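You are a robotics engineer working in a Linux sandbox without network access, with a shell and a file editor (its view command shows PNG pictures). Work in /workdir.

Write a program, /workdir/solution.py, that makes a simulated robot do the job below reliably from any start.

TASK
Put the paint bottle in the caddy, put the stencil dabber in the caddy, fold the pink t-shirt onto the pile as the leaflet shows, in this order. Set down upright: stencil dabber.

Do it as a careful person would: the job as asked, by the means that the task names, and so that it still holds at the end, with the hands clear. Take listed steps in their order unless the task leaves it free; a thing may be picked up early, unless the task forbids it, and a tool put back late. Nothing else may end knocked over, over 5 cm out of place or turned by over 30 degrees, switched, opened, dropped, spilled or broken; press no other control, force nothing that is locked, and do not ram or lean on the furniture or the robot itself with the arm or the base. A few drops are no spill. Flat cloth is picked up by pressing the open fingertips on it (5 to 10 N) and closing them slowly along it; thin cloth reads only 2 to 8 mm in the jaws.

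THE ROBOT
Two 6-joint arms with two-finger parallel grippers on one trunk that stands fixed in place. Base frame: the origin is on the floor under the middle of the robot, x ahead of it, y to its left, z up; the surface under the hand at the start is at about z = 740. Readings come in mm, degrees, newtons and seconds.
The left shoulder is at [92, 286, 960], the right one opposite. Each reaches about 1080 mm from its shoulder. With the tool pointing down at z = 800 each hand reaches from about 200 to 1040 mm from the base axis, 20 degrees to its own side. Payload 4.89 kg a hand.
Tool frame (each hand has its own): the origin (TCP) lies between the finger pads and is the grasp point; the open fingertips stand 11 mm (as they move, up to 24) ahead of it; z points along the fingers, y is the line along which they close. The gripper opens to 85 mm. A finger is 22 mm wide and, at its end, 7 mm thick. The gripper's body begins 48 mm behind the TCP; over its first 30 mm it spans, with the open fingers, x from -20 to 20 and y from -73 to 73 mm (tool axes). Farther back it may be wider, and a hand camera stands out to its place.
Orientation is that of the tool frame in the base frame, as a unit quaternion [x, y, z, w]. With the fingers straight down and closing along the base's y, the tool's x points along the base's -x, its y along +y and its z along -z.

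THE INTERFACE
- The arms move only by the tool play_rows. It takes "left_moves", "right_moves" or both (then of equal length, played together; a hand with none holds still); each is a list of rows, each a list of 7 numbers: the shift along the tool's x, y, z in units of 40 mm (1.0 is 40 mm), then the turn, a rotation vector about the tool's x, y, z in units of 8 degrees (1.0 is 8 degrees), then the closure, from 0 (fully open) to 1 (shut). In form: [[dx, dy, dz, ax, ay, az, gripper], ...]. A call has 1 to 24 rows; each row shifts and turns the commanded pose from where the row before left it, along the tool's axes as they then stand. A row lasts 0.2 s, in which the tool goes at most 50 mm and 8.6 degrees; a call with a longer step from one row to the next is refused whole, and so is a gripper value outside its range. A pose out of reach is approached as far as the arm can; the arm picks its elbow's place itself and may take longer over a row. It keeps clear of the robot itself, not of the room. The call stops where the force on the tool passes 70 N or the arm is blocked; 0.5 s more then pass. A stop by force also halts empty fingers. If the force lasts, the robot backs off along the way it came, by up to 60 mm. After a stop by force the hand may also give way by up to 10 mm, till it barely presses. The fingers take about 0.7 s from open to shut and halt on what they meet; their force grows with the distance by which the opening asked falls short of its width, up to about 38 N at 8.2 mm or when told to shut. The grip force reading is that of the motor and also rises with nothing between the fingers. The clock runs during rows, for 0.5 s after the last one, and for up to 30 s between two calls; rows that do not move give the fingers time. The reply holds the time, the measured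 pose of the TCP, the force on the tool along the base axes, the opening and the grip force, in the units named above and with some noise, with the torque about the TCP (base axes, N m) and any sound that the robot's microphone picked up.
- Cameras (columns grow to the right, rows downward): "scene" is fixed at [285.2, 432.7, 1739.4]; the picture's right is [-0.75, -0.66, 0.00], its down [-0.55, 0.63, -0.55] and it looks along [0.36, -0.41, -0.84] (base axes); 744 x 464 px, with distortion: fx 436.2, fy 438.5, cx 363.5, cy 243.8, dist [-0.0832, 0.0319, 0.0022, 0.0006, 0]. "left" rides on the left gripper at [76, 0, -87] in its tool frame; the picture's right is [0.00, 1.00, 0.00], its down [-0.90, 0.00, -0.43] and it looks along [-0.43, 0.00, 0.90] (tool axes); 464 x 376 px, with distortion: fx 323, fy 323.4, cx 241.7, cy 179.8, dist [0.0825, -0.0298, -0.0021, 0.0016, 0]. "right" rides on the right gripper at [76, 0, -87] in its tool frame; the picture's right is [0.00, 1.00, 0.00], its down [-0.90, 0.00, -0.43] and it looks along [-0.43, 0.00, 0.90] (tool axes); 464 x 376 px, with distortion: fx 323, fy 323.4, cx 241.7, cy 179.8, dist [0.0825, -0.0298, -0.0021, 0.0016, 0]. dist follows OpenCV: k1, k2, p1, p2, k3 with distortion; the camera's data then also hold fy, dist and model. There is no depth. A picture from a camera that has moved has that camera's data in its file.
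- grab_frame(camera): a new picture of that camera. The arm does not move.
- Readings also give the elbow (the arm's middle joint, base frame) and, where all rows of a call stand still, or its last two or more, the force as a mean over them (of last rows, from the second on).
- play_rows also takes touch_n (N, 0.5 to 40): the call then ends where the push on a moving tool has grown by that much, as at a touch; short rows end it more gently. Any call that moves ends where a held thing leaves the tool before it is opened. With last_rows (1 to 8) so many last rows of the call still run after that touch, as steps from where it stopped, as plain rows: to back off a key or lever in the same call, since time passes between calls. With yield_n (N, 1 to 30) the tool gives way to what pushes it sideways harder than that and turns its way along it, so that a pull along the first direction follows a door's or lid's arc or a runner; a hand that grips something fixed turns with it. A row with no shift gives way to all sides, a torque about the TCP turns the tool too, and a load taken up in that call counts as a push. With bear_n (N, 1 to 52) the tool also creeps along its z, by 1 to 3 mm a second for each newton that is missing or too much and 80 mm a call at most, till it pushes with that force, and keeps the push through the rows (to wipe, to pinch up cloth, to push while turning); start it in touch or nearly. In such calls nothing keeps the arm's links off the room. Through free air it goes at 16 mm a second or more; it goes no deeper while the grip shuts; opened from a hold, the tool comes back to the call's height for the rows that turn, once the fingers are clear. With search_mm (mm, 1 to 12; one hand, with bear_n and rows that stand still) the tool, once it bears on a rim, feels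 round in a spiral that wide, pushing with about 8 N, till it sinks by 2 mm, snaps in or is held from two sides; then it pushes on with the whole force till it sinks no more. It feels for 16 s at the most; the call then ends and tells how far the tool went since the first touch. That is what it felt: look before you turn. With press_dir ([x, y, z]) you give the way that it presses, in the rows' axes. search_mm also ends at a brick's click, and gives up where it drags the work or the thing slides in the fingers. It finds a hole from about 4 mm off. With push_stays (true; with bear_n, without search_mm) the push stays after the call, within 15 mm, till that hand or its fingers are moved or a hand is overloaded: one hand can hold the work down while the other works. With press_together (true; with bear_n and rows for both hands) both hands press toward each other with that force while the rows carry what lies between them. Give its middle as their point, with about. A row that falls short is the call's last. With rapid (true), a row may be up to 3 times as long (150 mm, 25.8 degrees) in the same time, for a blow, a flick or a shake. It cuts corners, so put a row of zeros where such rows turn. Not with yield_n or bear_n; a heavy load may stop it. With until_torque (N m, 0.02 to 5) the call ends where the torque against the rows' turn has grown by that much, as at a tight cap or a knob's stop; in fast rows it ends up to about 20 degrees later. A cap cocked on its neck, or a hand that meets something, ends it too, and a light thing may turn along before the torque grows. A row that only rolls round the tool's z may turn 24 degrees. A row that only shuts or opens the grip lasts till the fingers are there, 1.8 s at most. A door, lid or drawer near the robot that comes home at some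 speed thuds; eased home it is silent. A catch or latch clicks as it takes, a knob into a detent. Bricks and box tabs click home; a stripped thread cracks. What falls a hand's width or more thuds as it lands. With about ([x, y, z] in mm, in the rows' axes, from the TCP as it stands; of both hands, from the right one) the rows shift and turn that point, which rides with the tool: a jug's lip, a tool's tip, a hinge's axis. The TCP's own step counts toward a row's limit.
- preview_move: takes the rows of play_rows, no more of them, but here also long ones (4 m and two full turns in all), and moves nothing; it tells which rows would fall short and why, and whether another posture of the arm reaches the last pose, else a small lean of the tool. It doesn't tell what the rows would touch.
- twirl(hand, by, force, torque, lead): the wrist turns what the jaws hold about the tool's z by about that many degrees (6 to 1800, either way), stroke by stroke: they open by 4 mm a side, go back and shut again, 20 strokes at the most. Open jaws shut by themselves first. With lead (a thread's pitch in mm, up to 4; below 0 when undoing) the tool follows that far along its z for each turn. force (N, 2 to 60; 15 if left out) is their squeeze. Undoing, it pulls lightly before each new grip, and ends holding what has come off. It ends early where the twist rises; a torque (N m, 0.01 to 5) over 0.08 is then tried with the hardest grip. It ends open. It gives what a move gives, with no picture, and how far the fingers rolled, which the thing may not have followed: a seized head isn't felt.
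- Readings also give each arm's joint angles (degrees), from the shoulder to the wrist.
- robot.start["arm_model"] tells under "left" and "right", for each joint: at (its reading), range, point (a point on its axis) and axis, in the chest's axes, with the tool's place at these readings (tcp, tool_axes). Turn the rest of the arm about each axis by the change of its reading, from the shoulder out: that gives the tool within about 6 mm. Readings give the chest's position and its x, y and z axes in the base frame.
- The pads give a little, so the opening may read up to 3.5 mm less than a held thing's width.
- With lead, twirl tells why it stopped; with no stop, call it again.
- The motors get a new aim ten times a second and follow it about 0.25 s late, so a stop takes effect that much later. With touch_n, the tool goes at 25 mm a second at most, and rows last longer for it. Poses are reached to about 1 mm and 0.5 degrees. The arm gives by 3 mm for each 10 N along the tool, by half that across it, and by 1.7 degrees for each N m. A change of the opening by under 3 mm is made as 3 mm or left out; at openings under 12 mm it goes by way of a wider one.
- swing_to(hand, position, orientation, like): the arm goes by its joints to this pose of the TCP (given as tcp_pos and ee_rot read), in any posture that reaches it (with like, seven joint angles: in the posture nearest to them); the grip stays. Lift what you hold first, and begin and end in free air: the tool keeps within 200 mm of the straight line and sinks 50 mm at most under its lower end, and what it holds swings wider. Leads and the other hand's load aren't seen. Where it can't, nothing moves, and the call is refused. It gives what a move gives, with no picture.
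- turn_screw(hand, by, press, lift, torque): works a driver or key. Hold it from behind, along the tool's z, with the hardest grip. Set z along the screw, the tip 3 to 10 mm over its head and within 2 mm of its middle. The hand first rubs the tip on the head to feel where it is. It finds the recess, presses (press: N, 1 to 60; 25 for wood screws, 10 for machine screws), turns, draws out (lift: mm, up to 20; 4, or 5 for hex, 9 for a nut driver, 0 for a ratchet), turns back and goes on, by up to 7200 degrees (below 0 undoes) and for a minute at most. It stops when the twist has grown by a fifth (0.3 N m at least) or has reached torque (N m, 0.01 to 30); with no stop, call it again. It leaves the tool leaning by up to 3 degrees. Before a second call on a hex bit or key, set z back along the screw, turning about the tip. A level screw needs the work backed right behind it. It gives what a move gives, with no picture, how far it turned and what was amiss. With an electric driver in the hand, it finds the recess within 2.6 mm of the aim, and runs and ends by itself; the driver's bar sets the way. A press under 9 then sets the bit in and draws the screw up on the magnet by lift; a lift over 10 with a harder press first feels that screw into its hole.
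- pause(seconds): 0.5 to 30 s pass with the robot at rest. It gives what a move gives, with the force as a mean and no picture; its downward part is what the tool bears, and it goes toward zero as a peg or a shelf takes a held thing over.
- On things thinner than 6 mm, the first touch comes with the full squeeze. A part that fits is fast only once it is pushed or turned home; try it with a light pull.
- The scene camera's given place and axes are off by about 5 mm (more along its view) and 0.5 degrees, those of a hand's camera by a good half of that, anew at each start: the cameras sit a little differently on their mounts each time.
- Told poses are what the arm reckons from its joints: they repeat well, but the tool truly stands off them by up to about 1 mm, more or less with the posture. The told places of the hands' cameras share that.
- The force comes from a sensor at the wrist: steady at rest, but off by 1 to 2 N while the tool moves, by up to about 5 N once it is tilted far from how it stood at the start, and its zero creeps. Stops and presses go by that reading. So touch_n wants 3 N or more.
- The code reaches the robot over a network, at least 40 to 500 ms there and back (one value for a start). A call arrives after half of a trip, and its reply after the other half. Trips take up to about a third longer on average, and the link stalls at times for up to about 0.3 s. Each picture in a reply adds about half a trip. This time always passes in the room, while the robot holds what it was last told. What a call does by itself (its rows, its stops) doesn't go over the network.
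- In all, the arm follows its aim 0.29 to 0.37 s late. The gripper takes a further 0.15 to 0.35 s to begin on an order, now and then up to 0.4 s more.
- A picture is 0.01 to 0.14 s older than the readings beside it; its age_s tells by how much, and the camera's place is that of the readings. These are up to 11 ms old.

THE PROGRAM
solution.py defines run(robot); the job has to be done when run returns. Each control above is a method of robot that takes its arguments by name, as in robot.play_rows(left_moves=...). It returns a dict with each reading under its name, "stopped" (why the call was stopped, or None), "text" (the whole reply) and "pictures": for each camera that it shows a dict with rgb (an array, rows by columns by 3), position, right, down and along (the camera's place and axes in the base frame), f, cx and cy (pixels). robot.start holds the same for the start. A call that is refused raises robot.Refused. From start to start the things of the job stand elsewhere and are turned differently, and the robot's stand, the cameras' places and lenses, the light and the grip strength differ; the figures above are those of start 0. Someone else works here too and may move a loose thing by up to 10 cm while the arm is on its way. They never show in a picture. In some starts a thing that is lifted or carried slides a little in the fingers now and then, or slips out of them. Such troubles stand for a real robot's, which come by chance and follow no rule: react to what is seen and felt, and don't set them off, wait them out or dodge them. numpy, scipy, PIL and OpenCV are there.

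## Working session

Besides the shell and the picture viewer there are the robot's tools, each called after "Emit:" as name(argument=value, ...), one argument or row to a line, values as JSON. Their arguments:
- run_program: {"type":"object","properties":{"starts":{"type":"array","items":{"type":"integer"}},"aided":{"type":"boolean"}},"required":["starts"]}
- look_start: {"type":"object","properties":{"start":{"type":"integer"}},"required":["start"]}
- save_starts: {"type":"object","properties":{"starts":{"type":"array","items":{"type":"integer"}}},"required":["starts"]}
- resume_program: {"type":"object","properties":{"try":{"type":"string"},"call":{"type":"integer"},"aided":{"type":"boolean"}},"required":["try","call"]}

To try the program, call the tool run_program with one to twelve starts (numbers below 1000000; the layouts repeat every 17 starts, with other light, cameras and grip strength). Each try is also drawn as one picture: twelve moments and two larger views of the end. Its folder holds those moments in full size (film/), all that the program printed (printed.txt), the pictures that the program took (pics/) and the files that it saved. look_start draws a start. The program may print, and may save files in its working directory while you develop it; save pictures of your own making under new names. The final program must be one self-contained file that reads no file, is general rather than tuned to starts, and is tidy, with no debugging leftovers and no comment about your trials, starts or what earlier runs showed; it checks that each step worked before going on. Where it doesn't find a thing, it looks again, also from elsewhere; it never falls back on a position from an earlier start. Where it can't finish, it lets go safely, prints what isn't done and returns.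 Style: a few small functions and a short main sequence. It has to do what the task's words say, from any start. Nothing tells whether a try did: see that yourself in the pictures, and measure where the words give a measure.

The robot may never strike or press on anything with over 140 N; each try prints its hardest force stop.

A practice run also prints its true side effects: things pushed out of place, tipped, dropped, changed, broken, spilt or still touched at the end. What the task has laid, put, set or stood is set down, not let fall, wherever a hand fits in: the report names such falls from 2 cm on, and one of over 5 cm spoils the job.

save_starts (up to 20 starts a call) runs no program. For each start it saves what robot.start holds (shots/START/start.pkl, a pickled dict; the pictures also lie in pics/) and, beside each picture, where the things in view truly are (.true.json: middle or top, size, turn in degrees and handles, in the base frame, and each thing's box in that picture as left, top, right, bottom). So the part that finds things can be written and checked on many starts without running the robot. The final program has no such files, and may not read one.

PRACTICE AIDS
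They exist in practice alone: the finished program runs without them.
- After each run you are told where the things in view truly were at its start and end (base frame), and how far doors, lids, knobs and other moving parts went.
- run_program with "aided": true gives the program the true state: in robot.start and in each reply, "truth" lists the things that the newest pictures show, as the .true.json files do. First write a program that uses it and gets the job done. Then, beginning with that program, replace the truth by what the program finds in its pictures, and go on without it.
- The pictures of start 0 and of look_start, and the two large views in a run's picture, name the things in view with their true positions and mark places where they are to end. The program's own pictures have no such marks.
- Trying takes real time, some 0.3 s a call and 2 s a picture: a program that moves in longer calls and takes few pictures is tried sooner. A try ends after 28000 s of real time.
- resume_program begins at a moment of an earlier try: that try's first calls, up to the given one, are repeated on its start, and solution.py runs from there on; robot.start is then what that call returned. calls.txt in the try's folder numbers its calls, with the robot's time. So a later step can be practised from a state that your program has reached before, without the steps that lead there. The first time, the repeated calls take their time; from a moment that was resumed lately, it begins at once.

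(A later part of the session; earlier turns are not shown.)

View /tmp/m.png

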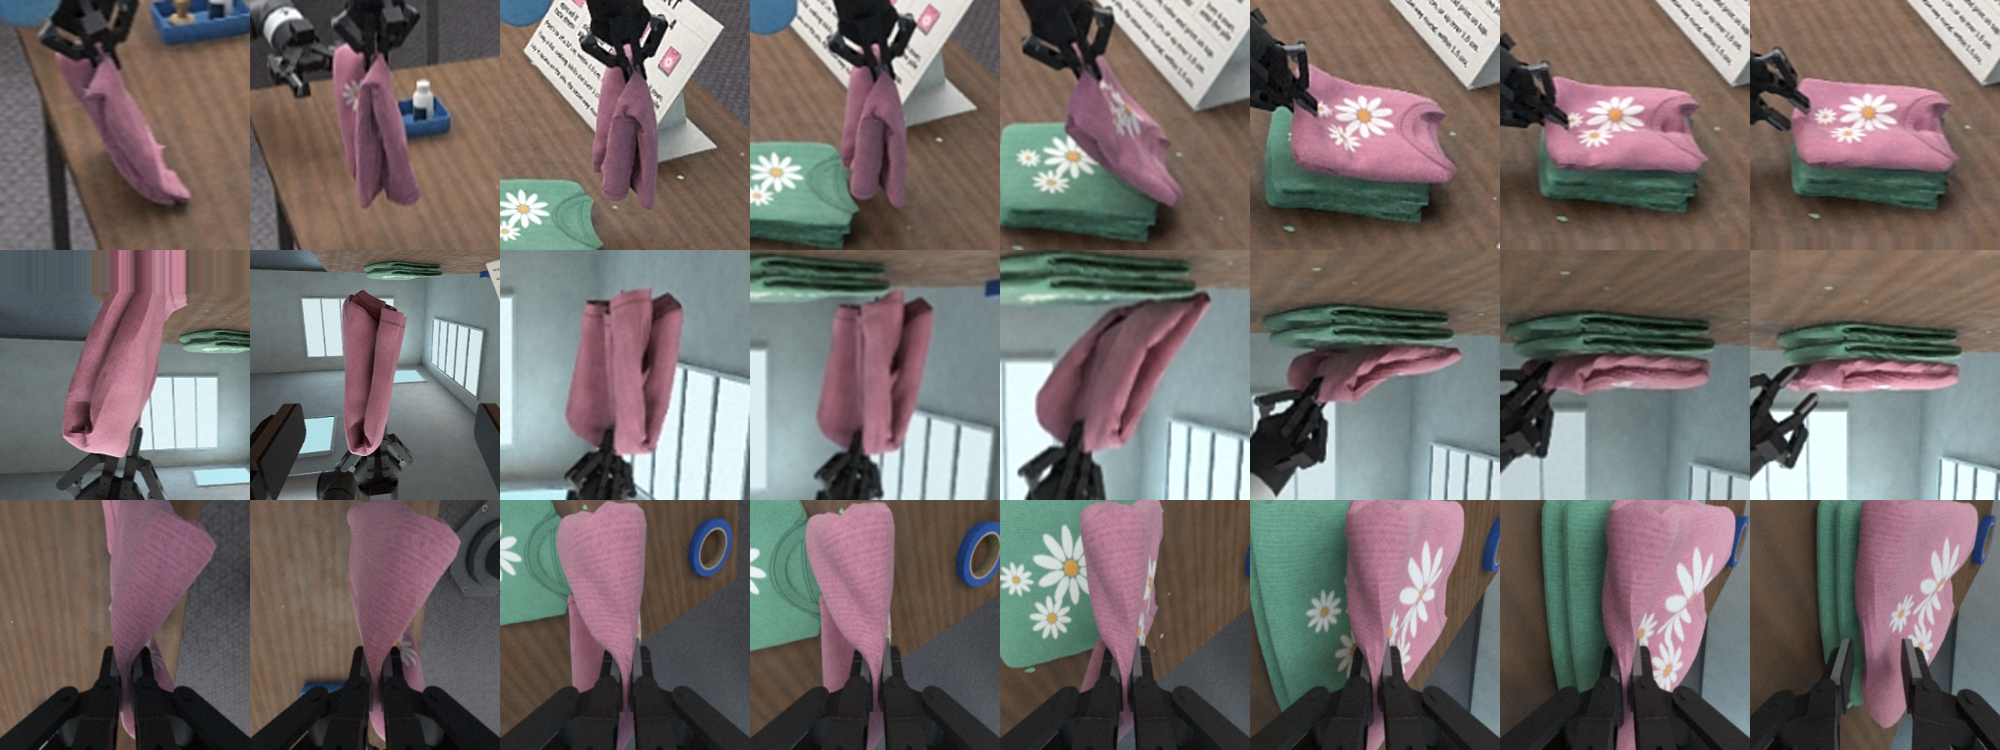

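```bash
cd /workdir; ls; ls dev; wc -l dev/p*.py
```

```text
dev
pics
runs
shots
solution.py
start0
L
S
base.py
build.py
cam.py
dbg.py
e1.py
e2.py
e3.py
e4.py
e5.py
e6.py
e7.py
e8.py
film.py
lib4.py
lib6.py
mk.py
mont.py
p1_core.py
p2_see.py
p3_stow.py
p4_fold.py
p5_main.py
sub.py
t1.py
t2.py
t3.py
t4.py
v0.py
v1.py
vis.py
  167 dev/p1_core.py
  122 dev/p2_see.py
  159 dev/p3_stow.py
  411 dev/p4_fold.py
   25 dev/p5_main.py
  884 total
```

```bash
cd /workdir/dev; cat p1_core.py p2_see.py
```

```text
"""Puts the paint bottle and the stencil dabber in the caddy, then folds the pink t-shirt onto the pile.

Lengths are in mm and angles in degrees. All things are found with the two hand cameras.
"""
from collections import namedtuple

import cv2
import numpy as np
from scipy.interpolate import PchipInterpolator
from scipy.optimize import least_squares, minimize
from scipy.spatial.transform import Rotation

TABLE = 740.0
UP = np.array([0.0, 0.0, 1.0])
HANDS = ("left", "right")
SHOULDER = {"left": np.array([60.0, 420.0, 960.0]), "right": np.array([60.0, -420.0, 960.0])}
REST = {"left": np.array([420.0, 380.0, 1060.0]), "right": np.array([520.0, -380.0, 1060.0])}
TIP = 24.0  # how far the shut fingertips stand ahead of the TCP
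SHUT, OPEN = 0.0, 85.0


class Trouble(Exception):
    """A step that could not be done."""


# ---------------------------------------------------------------- geometry

def turn(axis, angle):
    return Rotation.from_rotvec(np.radians(angle) * np.asarray(axis, float)).as_matrix()


def heading(vector):
    return np.degrees(np.arctan2(vector[1], vector[0]))


class Frame:
    """A place on the table: u runs along its heading, v to the left, z up from the table top."""

    def __init__(self, origin, yaw=0.0):
        self.origin, self.yaw = np.array([origin[0], origin[1], TABLE]), yaw
        self.axes = turn(UP, yaw)

    def __call__(self, u=0.0, v=0.0, z=0.0):
        return self.origin + self.axes @ [u, v, z]

    def local(self, points):
        return ((points - self.origin) @ self.axes)[..., :2]


def tool(yaw=0.0, lean=0.0):
    """Fingers down, closing across the heading yaw, with their tips leaning along it."""
    return turn(UP, yaw) @ turn([0, 1, 0], 180 - lean)


def edge_tool(frame, pitch, splay, roll):
    """Fingers above and below a cloth's near edge, pointing along u and down by pitch."""
    return frame.axes @ turn([0, 1, 0], pitch) @ turn(UP, splay) @ turn([1, 0, 0], roll - 90) @ tool(0, 90)


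def on_tips(place, axes, gap=None):
    """The waypoint that brings the middle of the shut fingertips to a place."""
    return place - TIP * axes[:, 2], axes, gap


def in_reach(hand, position, axes):
    """Whether the arm takes this pose with its elbow still bent."""
    wrist = position - 242 * axes[:, 2] - SHOULDER[hand]
    aside = np.degrees(np.arcsin(min(1, 127 / np.hypot(*wrist[:2]))))
    normal = turn(UP, heading(wrist) + (aside if hand == "left" else -aside))[:, 1]
    link = np.cross(axes[:, 2], normal)
    span = wrist - 100 * link / np.linalg.norm(link)
    return np.linalg.norm(span - normal * (span @ normal)) < 803


def curve(points, count):
    """Samples of a smooth path through points, slower at both ends."""
    points = np.array(points, float)
    length = np.r_[0, np.cumsum(np.linalg.norm(np.diff(points[:, :2], axis=0), axis=1))]
    t = np.arange(1, count + 1) / count
    return PchipInterpolator(length, points)((t - 0.11 * np.sin(2 * np.pi * t)) * length[-1])


# ---------------------------------------------------------------- motion

class Rig:
    """Moves the hands through waypoints (position, axes, gap), where None keeps what was before."""

    def __init__(self, robot):
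        self.robot, self.reply = robot, robot.start
        self.aim = {hand: (*self.pose(hand), OPEN) for hand in HANDS}
        self.trim = {hand: np.zeros(6) for hand in HANDS}  # how each camera sits off its told mount
        self.load = {hand: [] for hand in HANDS}  # the convex parts of what each hand carries, in its tool frame

    def pose(self, hand):
        return np.array(self.reply[hand + "_tcp_pos"]), Rotation.from_quat(self.reply[hand + "_ee_rot"]).as_matrix()

    def gap(self, hand):
        return self.reply[hand + "_finger_gap"]

    def push(self, hand):
        return self.reply[hand + "_contact_force"][2]

    def rows(self, ways, step, swing):
        """The rows that take the hands along their ways together, and where each hand ends."""
        at, rows = {hand: self.aim[hand] for hand in ways}, {hand: [] for hand in ways}
        for goals in zip(*ways.values()):
            goals = {hand: [old if new is None else new for old, new in zip(at[hand], (*goal, None, None, None))]
                     for hand, goal in zip(ways, goals)}
            spins = {hand: Rotation.from_matrix(at[hand][1].T @ goals[hand][1]).as_rotvec() for hand in ways}
            count = int(max(max(np.linalg.norm(goals[hand][0] - at[hand][0]) / step,
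                                np.degrees(np.linalg.norm(spins[hand])) / swing) for hand in ways)) + 1
            for hand in ways:
                (start, axes, gap), (end, _, last_gap) = at[hand], goals[hand]
                for k in range(count):
                    now = axes @ Rotation.from_rotvec(spins[hand] * k / count).as_matrix()
                    rows[hand].append([*(now.T @ (end - start) / count / 40), *(np.degrees(spins[hand]) / count / 8),
                                       1 - np.clip(gap + (last_gap - gap) * (k + 1) / count, SHUT, OPEN) / OPEN])
            at = goals
        return {hand + "_moves": np.array(rows[hand]).tolist() for hand in ways}, at

    def reaches(self, **ways):
        """Whether the hands could go these ways without meeting the robot; nothing moves."""
        return "every row is in reach" in self.robot.preview_move(**self.rows(ways, 1e4, 360)[0])["text"]

    def move(self, step=48.0, touch=None, **ways):
        """Plays the ways at up to step mm a row. Tells whether all hands got to their ends."""
        rows, ends = self.rows(ways, step, 8.4)
        count = len(next(iter(rows.values())))
        for part in np.array_split(np.arange(count), -(-count // 24)):
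            played = {name: moves[part[0]:part[-1] + 1] for name, moves in rows.items()}
            self.reply = self.robot.play_rows(**played, **({"touch_n": touch} if touch else {}))
            if self.reply["stopped"] or "short" in self.reply["text"]:
                break
        arrived = not self.reply["stopped"] and all(np.linalg.norm(self.pose(hand)[0] - ends[hand][0]) < 8 for hand in ways)
        for hand in ways:
            pressing = arrived and self.push(hand) > 3
            self.aim[hand] = (*(ends[hand][:2] if pressing else self.pose(hand)), OPEN * (1 - played[hand + "_moves"][-1][6]))
        return arrived

    def must(self, what, step=48.0, **ways):
        if not self.move(step, **ways):
            raise Trouble(f"the hands stopped short of {what}")

    def grip(self, **gaps):
        self.move(**{hand: [(None, None, gap)] for hand, gap in gaps.items()})

    def rise(self, height, *hands):
        """Lifts the hands until they are at least this high over the table, drawing a stretched arm in."""
        ways = {}
        for hand in hands:
            position, axes = self.pose(hand)
            if position[2] < TABLE + height - 5:
                goals = [Frame(position, heading(position - SHOULDER[hand]))(-back, 0, height) for back in range(0, 100, 10)]
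                ways[hand] = [(next((goal for goal in goals if in_reach(hand, goal, axes)), goals[-1]),)]
        if ways:
            self.move(**ways)

    def travel(self, hand, position, axes):
        """Takes a hand high over the table to a pose, by way of its resting place if it cannot go straight."""
        way = [(position, axes, None if self.load[hand] else OPEN), (), ()]
        self.rise(190, hand)
        if not self.move(**{hand: way}):
            self.move(**{hand: [(REST[hand], tool())] + way})

    def park(self, hand):
        if np.linalg.norm(self.pose(hand)[0] - REST[hand]) > 10:
            self.travel(hand, REST[hand], tool())

# ---------------------------------------------------------------- seeing

class View:
    """A new picture of a hand camera, with a mask for each colour and one for what the hand itself hides."""

    def __init__(self, rig, hand):
        picture = rig.robot.grab_frame(camera=hand)["pictures"][hand]
        self.told = np.array(picture["position"]), np.array([picture["right"], picture["down"], picture["along"]]).T
        self.lens = np.array([[picture["f"], 0, picture["cx"]], [0, picture["fy"], picture["cy"]], [0, 0, 1]])
        self.distortion, self.size = np.array(picture["dist"], float), picture["rgb"].shape[:2]
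        self.mount(np.zeros(6))
        position, axes = rig.pose(hand)
        self.hidden = self.silhouette([position + part @ axes.T for part in finger_shapes(rig.gap(hand)) + rig.load[hand]])
        self.hidden[:3] = self.hidden[-3:] = self.hidden[:, :3] = self.hidden[:, -3:] = True
        self.masks = {name: mask & ~self.hidden for name, mask in colour_masks(picture["rgb"]).items()}
        self.mount(rig.trim[hand])

    def mount(self, trim):
        eye, axes = self.told
        self.eye, self.axes = eye + axes @ trim[:3], axes @ Rotation.from_rotvec(np.radians(trim[3:])).as_matrix()

    def pixels(self, points):
        seen = (points - self.eye) @ self.axes
        rays = np.clip(seen / np.maximum(seen[:, 2:], 1), -1.5, 1.5)
        rays[:, 2] = 1
        return cv2.projectPoints(rays, np.zeros(3), np.zeros(3), self.lens, self.distortion)[0][:, 0]

    def points(self, pixels, height):
        """Where these pixels lie, if they are so high over the table."""
        flat = cv2.undistortPoints(np.array(pixels, float).reshape(-1, 1, 2), self.lens, self.distortion)[:, 0]
        rays = np.c_[flat, np.ones(len(flat))] @ self.axes.T
        return self.eye + rays * (TABLE + height - self.eye[2]) / np.minimum(rays[:, 2:], -1e-3)

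    def silhouette(self, parts):
        mask = np.zeros(self.size, np.uint8)
        for part in parts:
            cv2.fillConvexPoly(mask, cv2.convexHull((self.pixels(part) * 8).astype(np.int32)), 1, shift=3)
        return mask > 0

    def blobs(self, colour, least):
        """The patches of a colour with at least so many pixels, largest first."""
        _, labels, stats, _ = cv2.connectedComponentsWithStats(morph(self.masks[colour], cv2.MORPH_OPEN, 3).astype(np.uint8))
        return [labels == k for k in 1 + np.argsort(-stats[1:, 4]) if stats[k, 4] >= least]

    def rim(self, colour):
        """The pixels along the free outline of the largest patch of a colour."""
        for blob in self.blobs(colour, 1500)[:1]:
            line = np.vstack(cv2.findContours(blob.astype(np.uint8), cv2.RETR_EXTERNAL, cv2.CHAIN_APPROX_NONE)[0])[:, 0]
            return line[~morph(self.hidden, cv2.MORPH_DILATE, 7)[line[:, 1], line[:, 0]]]
        return np.zeros((0, 2))


def morph(mask, operation, size):
    return cv2.morphologyEx(mask.astype(np.uint8), operation, np.ones((size, size), np.uint8)) > 0


def finger_shapes(gap):
    inner, tip = gap / 2, 26 - 12 * (gap / OPEN) ** 2.5
    pad = [(x, y, z) for x in (-14, 14) for y, z in ((inner - 3, tip), (inner + 11, tip), (inner + 24, tip - 30), (inner - 3, -45))]
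    link = [(x, y, z) for x in (-20, 20) for y, z in ((inner + 30, tip - 45), (75, -55), (inner, -55))]
    return [np.array(pad + link) * [1, side, 1] for side in (1, -1)]


def colour_masks(rgb):
    """Sorts the pixels by their logarithmic tint; the two small things are told by how they differ from the table."""
    r, g, b = np.moveaxis(np.log(cv2.GaussianBlur(rgb.astype(np.float32), (0, 0), 0.8) + 1), -1, 0)
    red, blue = r - g, b - g
    wood = (red - blue > 0.25) & (red > 0.1) & (blue < -0.06)
    pink = (red + blue > 0.26) & (blue > -0.06) & (red > 0.17) & (r > 4.25)
    lighter, redder, bluer = (x - np.median(x[wood] if wood.any() else x) for x in (g, red, blue))
    caddy = (blue - red > 0.3) & (blue > 0.1) & (red < -0.18)
    return {"wood": wood, "pink": pink, "caddy": caddy,
            "floor": (np.abs(red - blue) < 0.25) & (red + blue < 0.26) & (red > -0.08),
            "green": (red < -0.08) & (blue < 0.1 * red - 0.02),
            "dark": (lighter < -0.15) & (bluer > 0.12) & (red > -0.42),
            "paint bottle": (lighter > 0.25) & (redder < -0.12) & (redder > -0.42) & (bluer > 0.09) & (redder + bluer < 0.05),
            "stencil dabber": morph((bluer < 0.2 * lighter - 0.115) & (redder > -0.3) & (lighter > -0.6), cv2.MORPH_CLOSE, 7)}


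def look(rig, hand, target, height, yaw=0.0, tilt=0.0):
    """A view of a place from so high over the table; the camera tilts further where the arm is too short."""
    for tilt in np.arange(tilt, 50, 4):
        axes = tool(yaw, tilt - 25.5)
        eye = Frame(target, yaw)(-height * np.tan(np.radians(tilt)), 0, height)
        position = eye - axes @ [76, 0, -87]
        if in_reach(hand, position, axes):
            break
    rig.travel(hand, position, axes)
    return View(rig, hand)


def outline(views, colour, height):
    rims = [(view, view.rim(colour)) for view in views]
    return np.vstack([np.zeros((0, 3))] + [view.points(rim, height) for view, rim in rims if len(rim)])


def distances(points, polygon):
    sides = np.roll(polygon, -1, axis=0) - polygon
    offsets = points[:, None] - polygon
    along = np.clip((offsets * sides).sum(-1) / (sides * sides).sum(-1), 0, 1)
    return np.linalg.norm(offsets - along[..., None] * sides, axis=-1).min(1)


def fit_outline(points, polygon, guess, scales=(30, 8, 2)):
    """The frame that lays the polygon on the points, and the share of them that it explains."""
    pose = [*guess.origin[:2], guess.yaw]
    for scale in scales:
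        pose = least_squares(lambda p: distances(Frame(p, p[2]).local(points[::2]), polygon), pose,
                             loss="cauchy", f_scale=scale, x_scale=[1, 1, 0.2]).x
    frame = Frame(pose, pose[2])
    return frame, np.mean(distances(frame.local(points), polygon) < 5)


def bounding_box(points, yaw):
    """The smallest rectangle round the points: its middle, headed near yaw, its length and its width."""
    frame = Frame(points.mean(0), yaw)
    middle, (length, width), angle = cv2.minAreaRect(frame.local(points).astype(np.float32))
    quarters = round(angle / 90)
    length, width = (width, length) if quarters % 2 else (length, width)
    return Frame(frame(*middle), yaw + angle - 90 * quarters), length, width
```

```bash
cd /workdir/dev; cat p3_stow.py p5_main.py
```

```text
# ---------------------------------------------------------------- the bottle and the dabber

Thing = namedtuple("Thing", "name profile grip_height grip_width")  # the profile lists (height, radius)
Sighting = namedtuple("Sighting", "frame upright score")
BOTTLE = Thing("paint bottle", [(0, 17.5), (58, 17.5), (67, 11.5), (84, 11.5)], 52, 35)
DABBER = Thing("stencil dabber", [(0, 20), (18, 20), (19, 8), (37, 8), (42, 13), (51, 13), (56, 8)], 46, 25.5)
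CADDY = Thing("caddy", None, None, None)
CADDY_INSIDE, CADDY_FLOOR, CADDY_RIM = np.array([65.0, 40.0]), 4.0, 35.0
SEARCH = [(600, 160), (820, 160), (600, -60), (600, 380), (820, 380), (820, -60), (440, 160)]


def shapes(thing, upright):
    """Convex parts in the thing's own frame; a lying one points along u, with its foot at the origin."""
    if thing is CADDY:
        return [np.array([(i * u, j * v, z) for i in (1, -1) for j in (1, -1)
                          for u, v in ((70, 38), (68, 43), (63, 45)) for z in (0, CADDY_RIM)], float)]
    around = np.radians(np.arange(0, 360, 24))
    rings = [np.c_[r * np.cos(around), r * np.sin(around), np.full(len(around), z)] for z, r in thing.profile]
    if not upright:
        rings = [ring[:, [2, 1, 0]] + thing.profile[0][1] * UP for ring in rings]
    return [np.vstack(pair) for pair in zip(rings, rings[1:])]


def match(view, blob, parts, frame, free):
    """How well a shape at this frame covers a patch, from 0 to 1. The free pixels may fill the shape too."""
    model = view.silhouette([frame.origin + part @ frame.axes.T for part in parts]) & ~view.hidden
    return np.count_nonzero(model & (blob | free)) / max(np.count_nonzero(model | blob), 1)


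def sight(view, thing):
    """Where the view shows the thing, standing or lying, or None. Only the caddy may be partly hidden."""
    if thing is CADDY:
        free, stances = view.masks[BOTTLE.name] | view.masks[DABBER.name] | view.masks["dark"], [(True, range(0, 180, 20))]
    else:
        free, stances = morph(view.masks["dark"], cv2.MORPH_CLOSE, 7), [(True, [0]), (False, range(0, 360, 20))]
    border, found = morph(view.hidden, cv2.MORPH_DILATE, 3), []
    for blob in view.blobs(thing.name, 150)[:5]:
        for upright, yaws in stances if thing is CADDY or np.count_nonzero(blob & border) < 5 else ():
            parts = shapes(thing, upright)
            middle = np.vstack(parts[-2:] if thing is BOTTLE else parts).mean(0)
            centre = view.points(np.argwhere(blob).mean(0)[::-1], middle[2])[0]

            def placed(pose):
                return Frame(Frame(centre[:2] + pose[:2], pose[2])(-middle[0]), pose[2])

            def misfit(pose):
                return -match(view, blob, parts, placed(pose), free)

            first = min((np.array([0.0, 0.0, yaw]) for yaw in yaws), key=misfit)
            if misfit(first) < -0.35:
                best = minimize(misfit, first, method="Nelder-Mead", options={
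                    "initial_simplex": first + np.vstack([np.zeros(3), np.diag([8, 8, 10])]), "xatol": 0.4, "fatol": 0.01})
                found.append(Sighting(placed(best.x), upright, -best.fun - (0 if upright else 0.06)))
    best = max(found, key=lambda seen: seen.score, default=None)
    return best if best and best.score > 0.66 else None


def find(rig, thing, last=None):
    """Looks where the thing was last seen, then all over the table, and confirms it from straight above."""
    for place in ([last.origin] if last else []) + SEARCH:
        for height in (400, 320, 320):
            seen = sight(look(rig, "left", Frame(place)(35), height), thing)
            if not seen:
                break
            if height < 400 and np.linalg.norm(seen.frame.origin - place) < 20:
                return seen
            place = seen.frame.origin
    raise Trouble(f"the {thing.name} was not found")


def lean_for(places, height):
    """The least lean with which the left hand reaches all these frames."""
    return next((lean for lean in range(0, 40, 3)
                 if all(in_reach("left", place(0, 0, height), tool(place.yaw, lean)) for place in places)), 40)


def outward(point):
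    return Frame(point, heading(point - SHOULDER["left"]))


def pick(rig, thing, place, lean):
    """Takes a standing thing from above, looking again on the way down. Tells whether it is held."""
    axes = tool(place.yaw, lean)
    rig.rise(190, "left")
    for height in (200, 125):
        rig.must(f"the {thing.name}", left=[(place(0, 0, height), axes, OPEN), (), ()])
        seen = sight(View(rig, "left"), thing)
        if not seen or not seen.upright or np.linalg.norm(seen.frame.origin - place.origin) > 15:
            return False
        place = seen.frame
    narrowed = [(place(0, 0, 115), None, thing.grip_width + 24), (), (place(0, 0, thing.grip_height),)]
    if rig.move(5, touch=7, left=narrowed):
        rig.grip(left=SHUT)
    return holds(rig, thing)


def holds(rig, thing):
    return rig.aim["left"][2] < 1 and rig.gap("left") > 14


def set_down(rig, place, axes, height):
    """Lowers what the left hand holds till it stands, lets go and lifts clear."""
    rig.move(20, left=[(place(0, 0, height + 22), axes)])
    rig.move(4, touch=4, left=[(place(0, 0, height - 12),)])
    rig.grip(left=rig.gap("left") + 14)
    rig.rise(150, "left")


def carry(rig, thing, caddy, spot, lean):
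    """Takes the held thing low over the table to a spot in the caddy and sets it down there."""
    height = thing.grip_height + 68
    rig.move(20, left=[(np.r_[rig.pose("left")[0][:2], TABLE + height],)])
    for _ in range(3):
        place = outward(caddy(spot))
        if not holds(rig, thing) or not rig.move(24, left=[(place(0, 0, height), tool(place.yaw, lean)), (), ()]):
            return
        view = View(rig, "left")
        clear = ~morph(view.hidden | view.masks[BOTTLE.name], cv2.MORPH_DILATE, 25)
        expected, blue = view.silhouette([caddy.origin + shapes(CADDY, True)[0] @ caddy.axes.T]), view.masks["caddy"]
        if np.count_nonzero(clear & expected & blue) > 0.8 * np.count_nonzero(clear & (expected | blue)):
            return set_down(rig, place, tool(place.yaw, lean), thing.grip_height + CADDY_FLOOR)
        caddy = facing(find(rig, CADDY, caddy).frame, caddy.yaw)
    raise Trouble("the caddy would not stay in place")


def facing(frame, yaw):
    """The frame, turned half round if that brings its heading nearer to yaw."""
    return Frame(frame.origin, yaw + (frame.yaw - yaw + 90) % 180 - 90)


def stow(rig, thing, other, known):
    """Stands the thing in the caddy, in the end that leaves most room for the other one."""
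    rig.park("right")
    for _ in range(6):
        for each in (CADDY, other, thing):
            seen = find(rig, each, known.get(each.name))
            known[each.name] = seen.frame
        caddy, neighbour = known[CADDY.name], known[other.name].origin
        inside = caddy.local(seen.frame.origin)
        if seen.upright and np.all(np.abs(inside) < CADDY_INSIDE - 12) and (thing is DABBER or abs(inside[0]) > 15):
            return
        if not seen.upright:
            raise Trouble(f"the {thing.name} has fallen over")
        spot = -31 * np.sign(caddy.local(neighbour)[0] or 1)
        wall = caddy(*np.clip(inside, -CADDY_INSIDE, CADDY_INSIDE))
        nearest = min((neighbour, wall) if np.any(np.abs(inside) > CADDY_INSIDE) else (neighbour,),
                      key=lambda point: np.linalg.norm(point - seen.frame.origin)) - seen.frame.origin
        place = outward(seen.frame.origin)
        if np.linalg.norm(nearest) < 110:
            place = facing(Frame(place.origin, heading(nearest)), place.yaw)
        lean = lean_for([place, outward(caddy(spot))], 130)
        if pick(rig, thing, place, lean):
            rig.load["left"] = [(part * [1.15, 1.15, 1] - thing.grip_height * UP) @ rig.pose("left")[1] for part in shapes(thing, True)]
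            carry(rig, thing, caddy, spot, lean)
            known[thing.name], rig.load["left"] = Frame(rig.pose("left")[0]), []
        rig.grip(left=max(rig.aim["left"][2], 50))
    raise Trouble(f"the {thing.name} would not stand in the caddy")


# ---------------------------------------------------------------- the job

def let_go(rig):
    """Lowers whatever is still held till it touches, opens the hands and lifts them clear."""
    holding = [hand for hand in HANDS if rig.aim[hand][2] < 1 and rig.gap(hand) > 0.8]
    if holding:
        rig.move(10, touch=5, **{hand: [(np.r_[rig.pose(hand)[0][:2], TABLE + 28],)] for hand in holding})
        rig.grip(**{hand: rig.gap(hand) + 25 for hand in holding})
    rig.rise(190, *HANDS)


def run(robot):
    rig, known = Rig(robot), {}
    steps = [("put the paint bottle in the caddy", lambda: stow(rig, BOTTLE, DABBER, known)),
             ("put the stencil dabber in the caddy", lambda: stow(rig, DABBER, BOTTLE, known)),
             ("fold the pink t-shirt onto the pile", lambda: fold_shirt(rig, known[CADDY.name]))]
    for number, (_, step) in enumerate(steps):
        try:
            step()
        except (Trouble, robot.Refused) as trouble:
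            let_go(rig)
            print(f"Not done: {'; '.join(name for name, _ in steps[number:])} ({trouble}).")
            return
    print("Done.")
```

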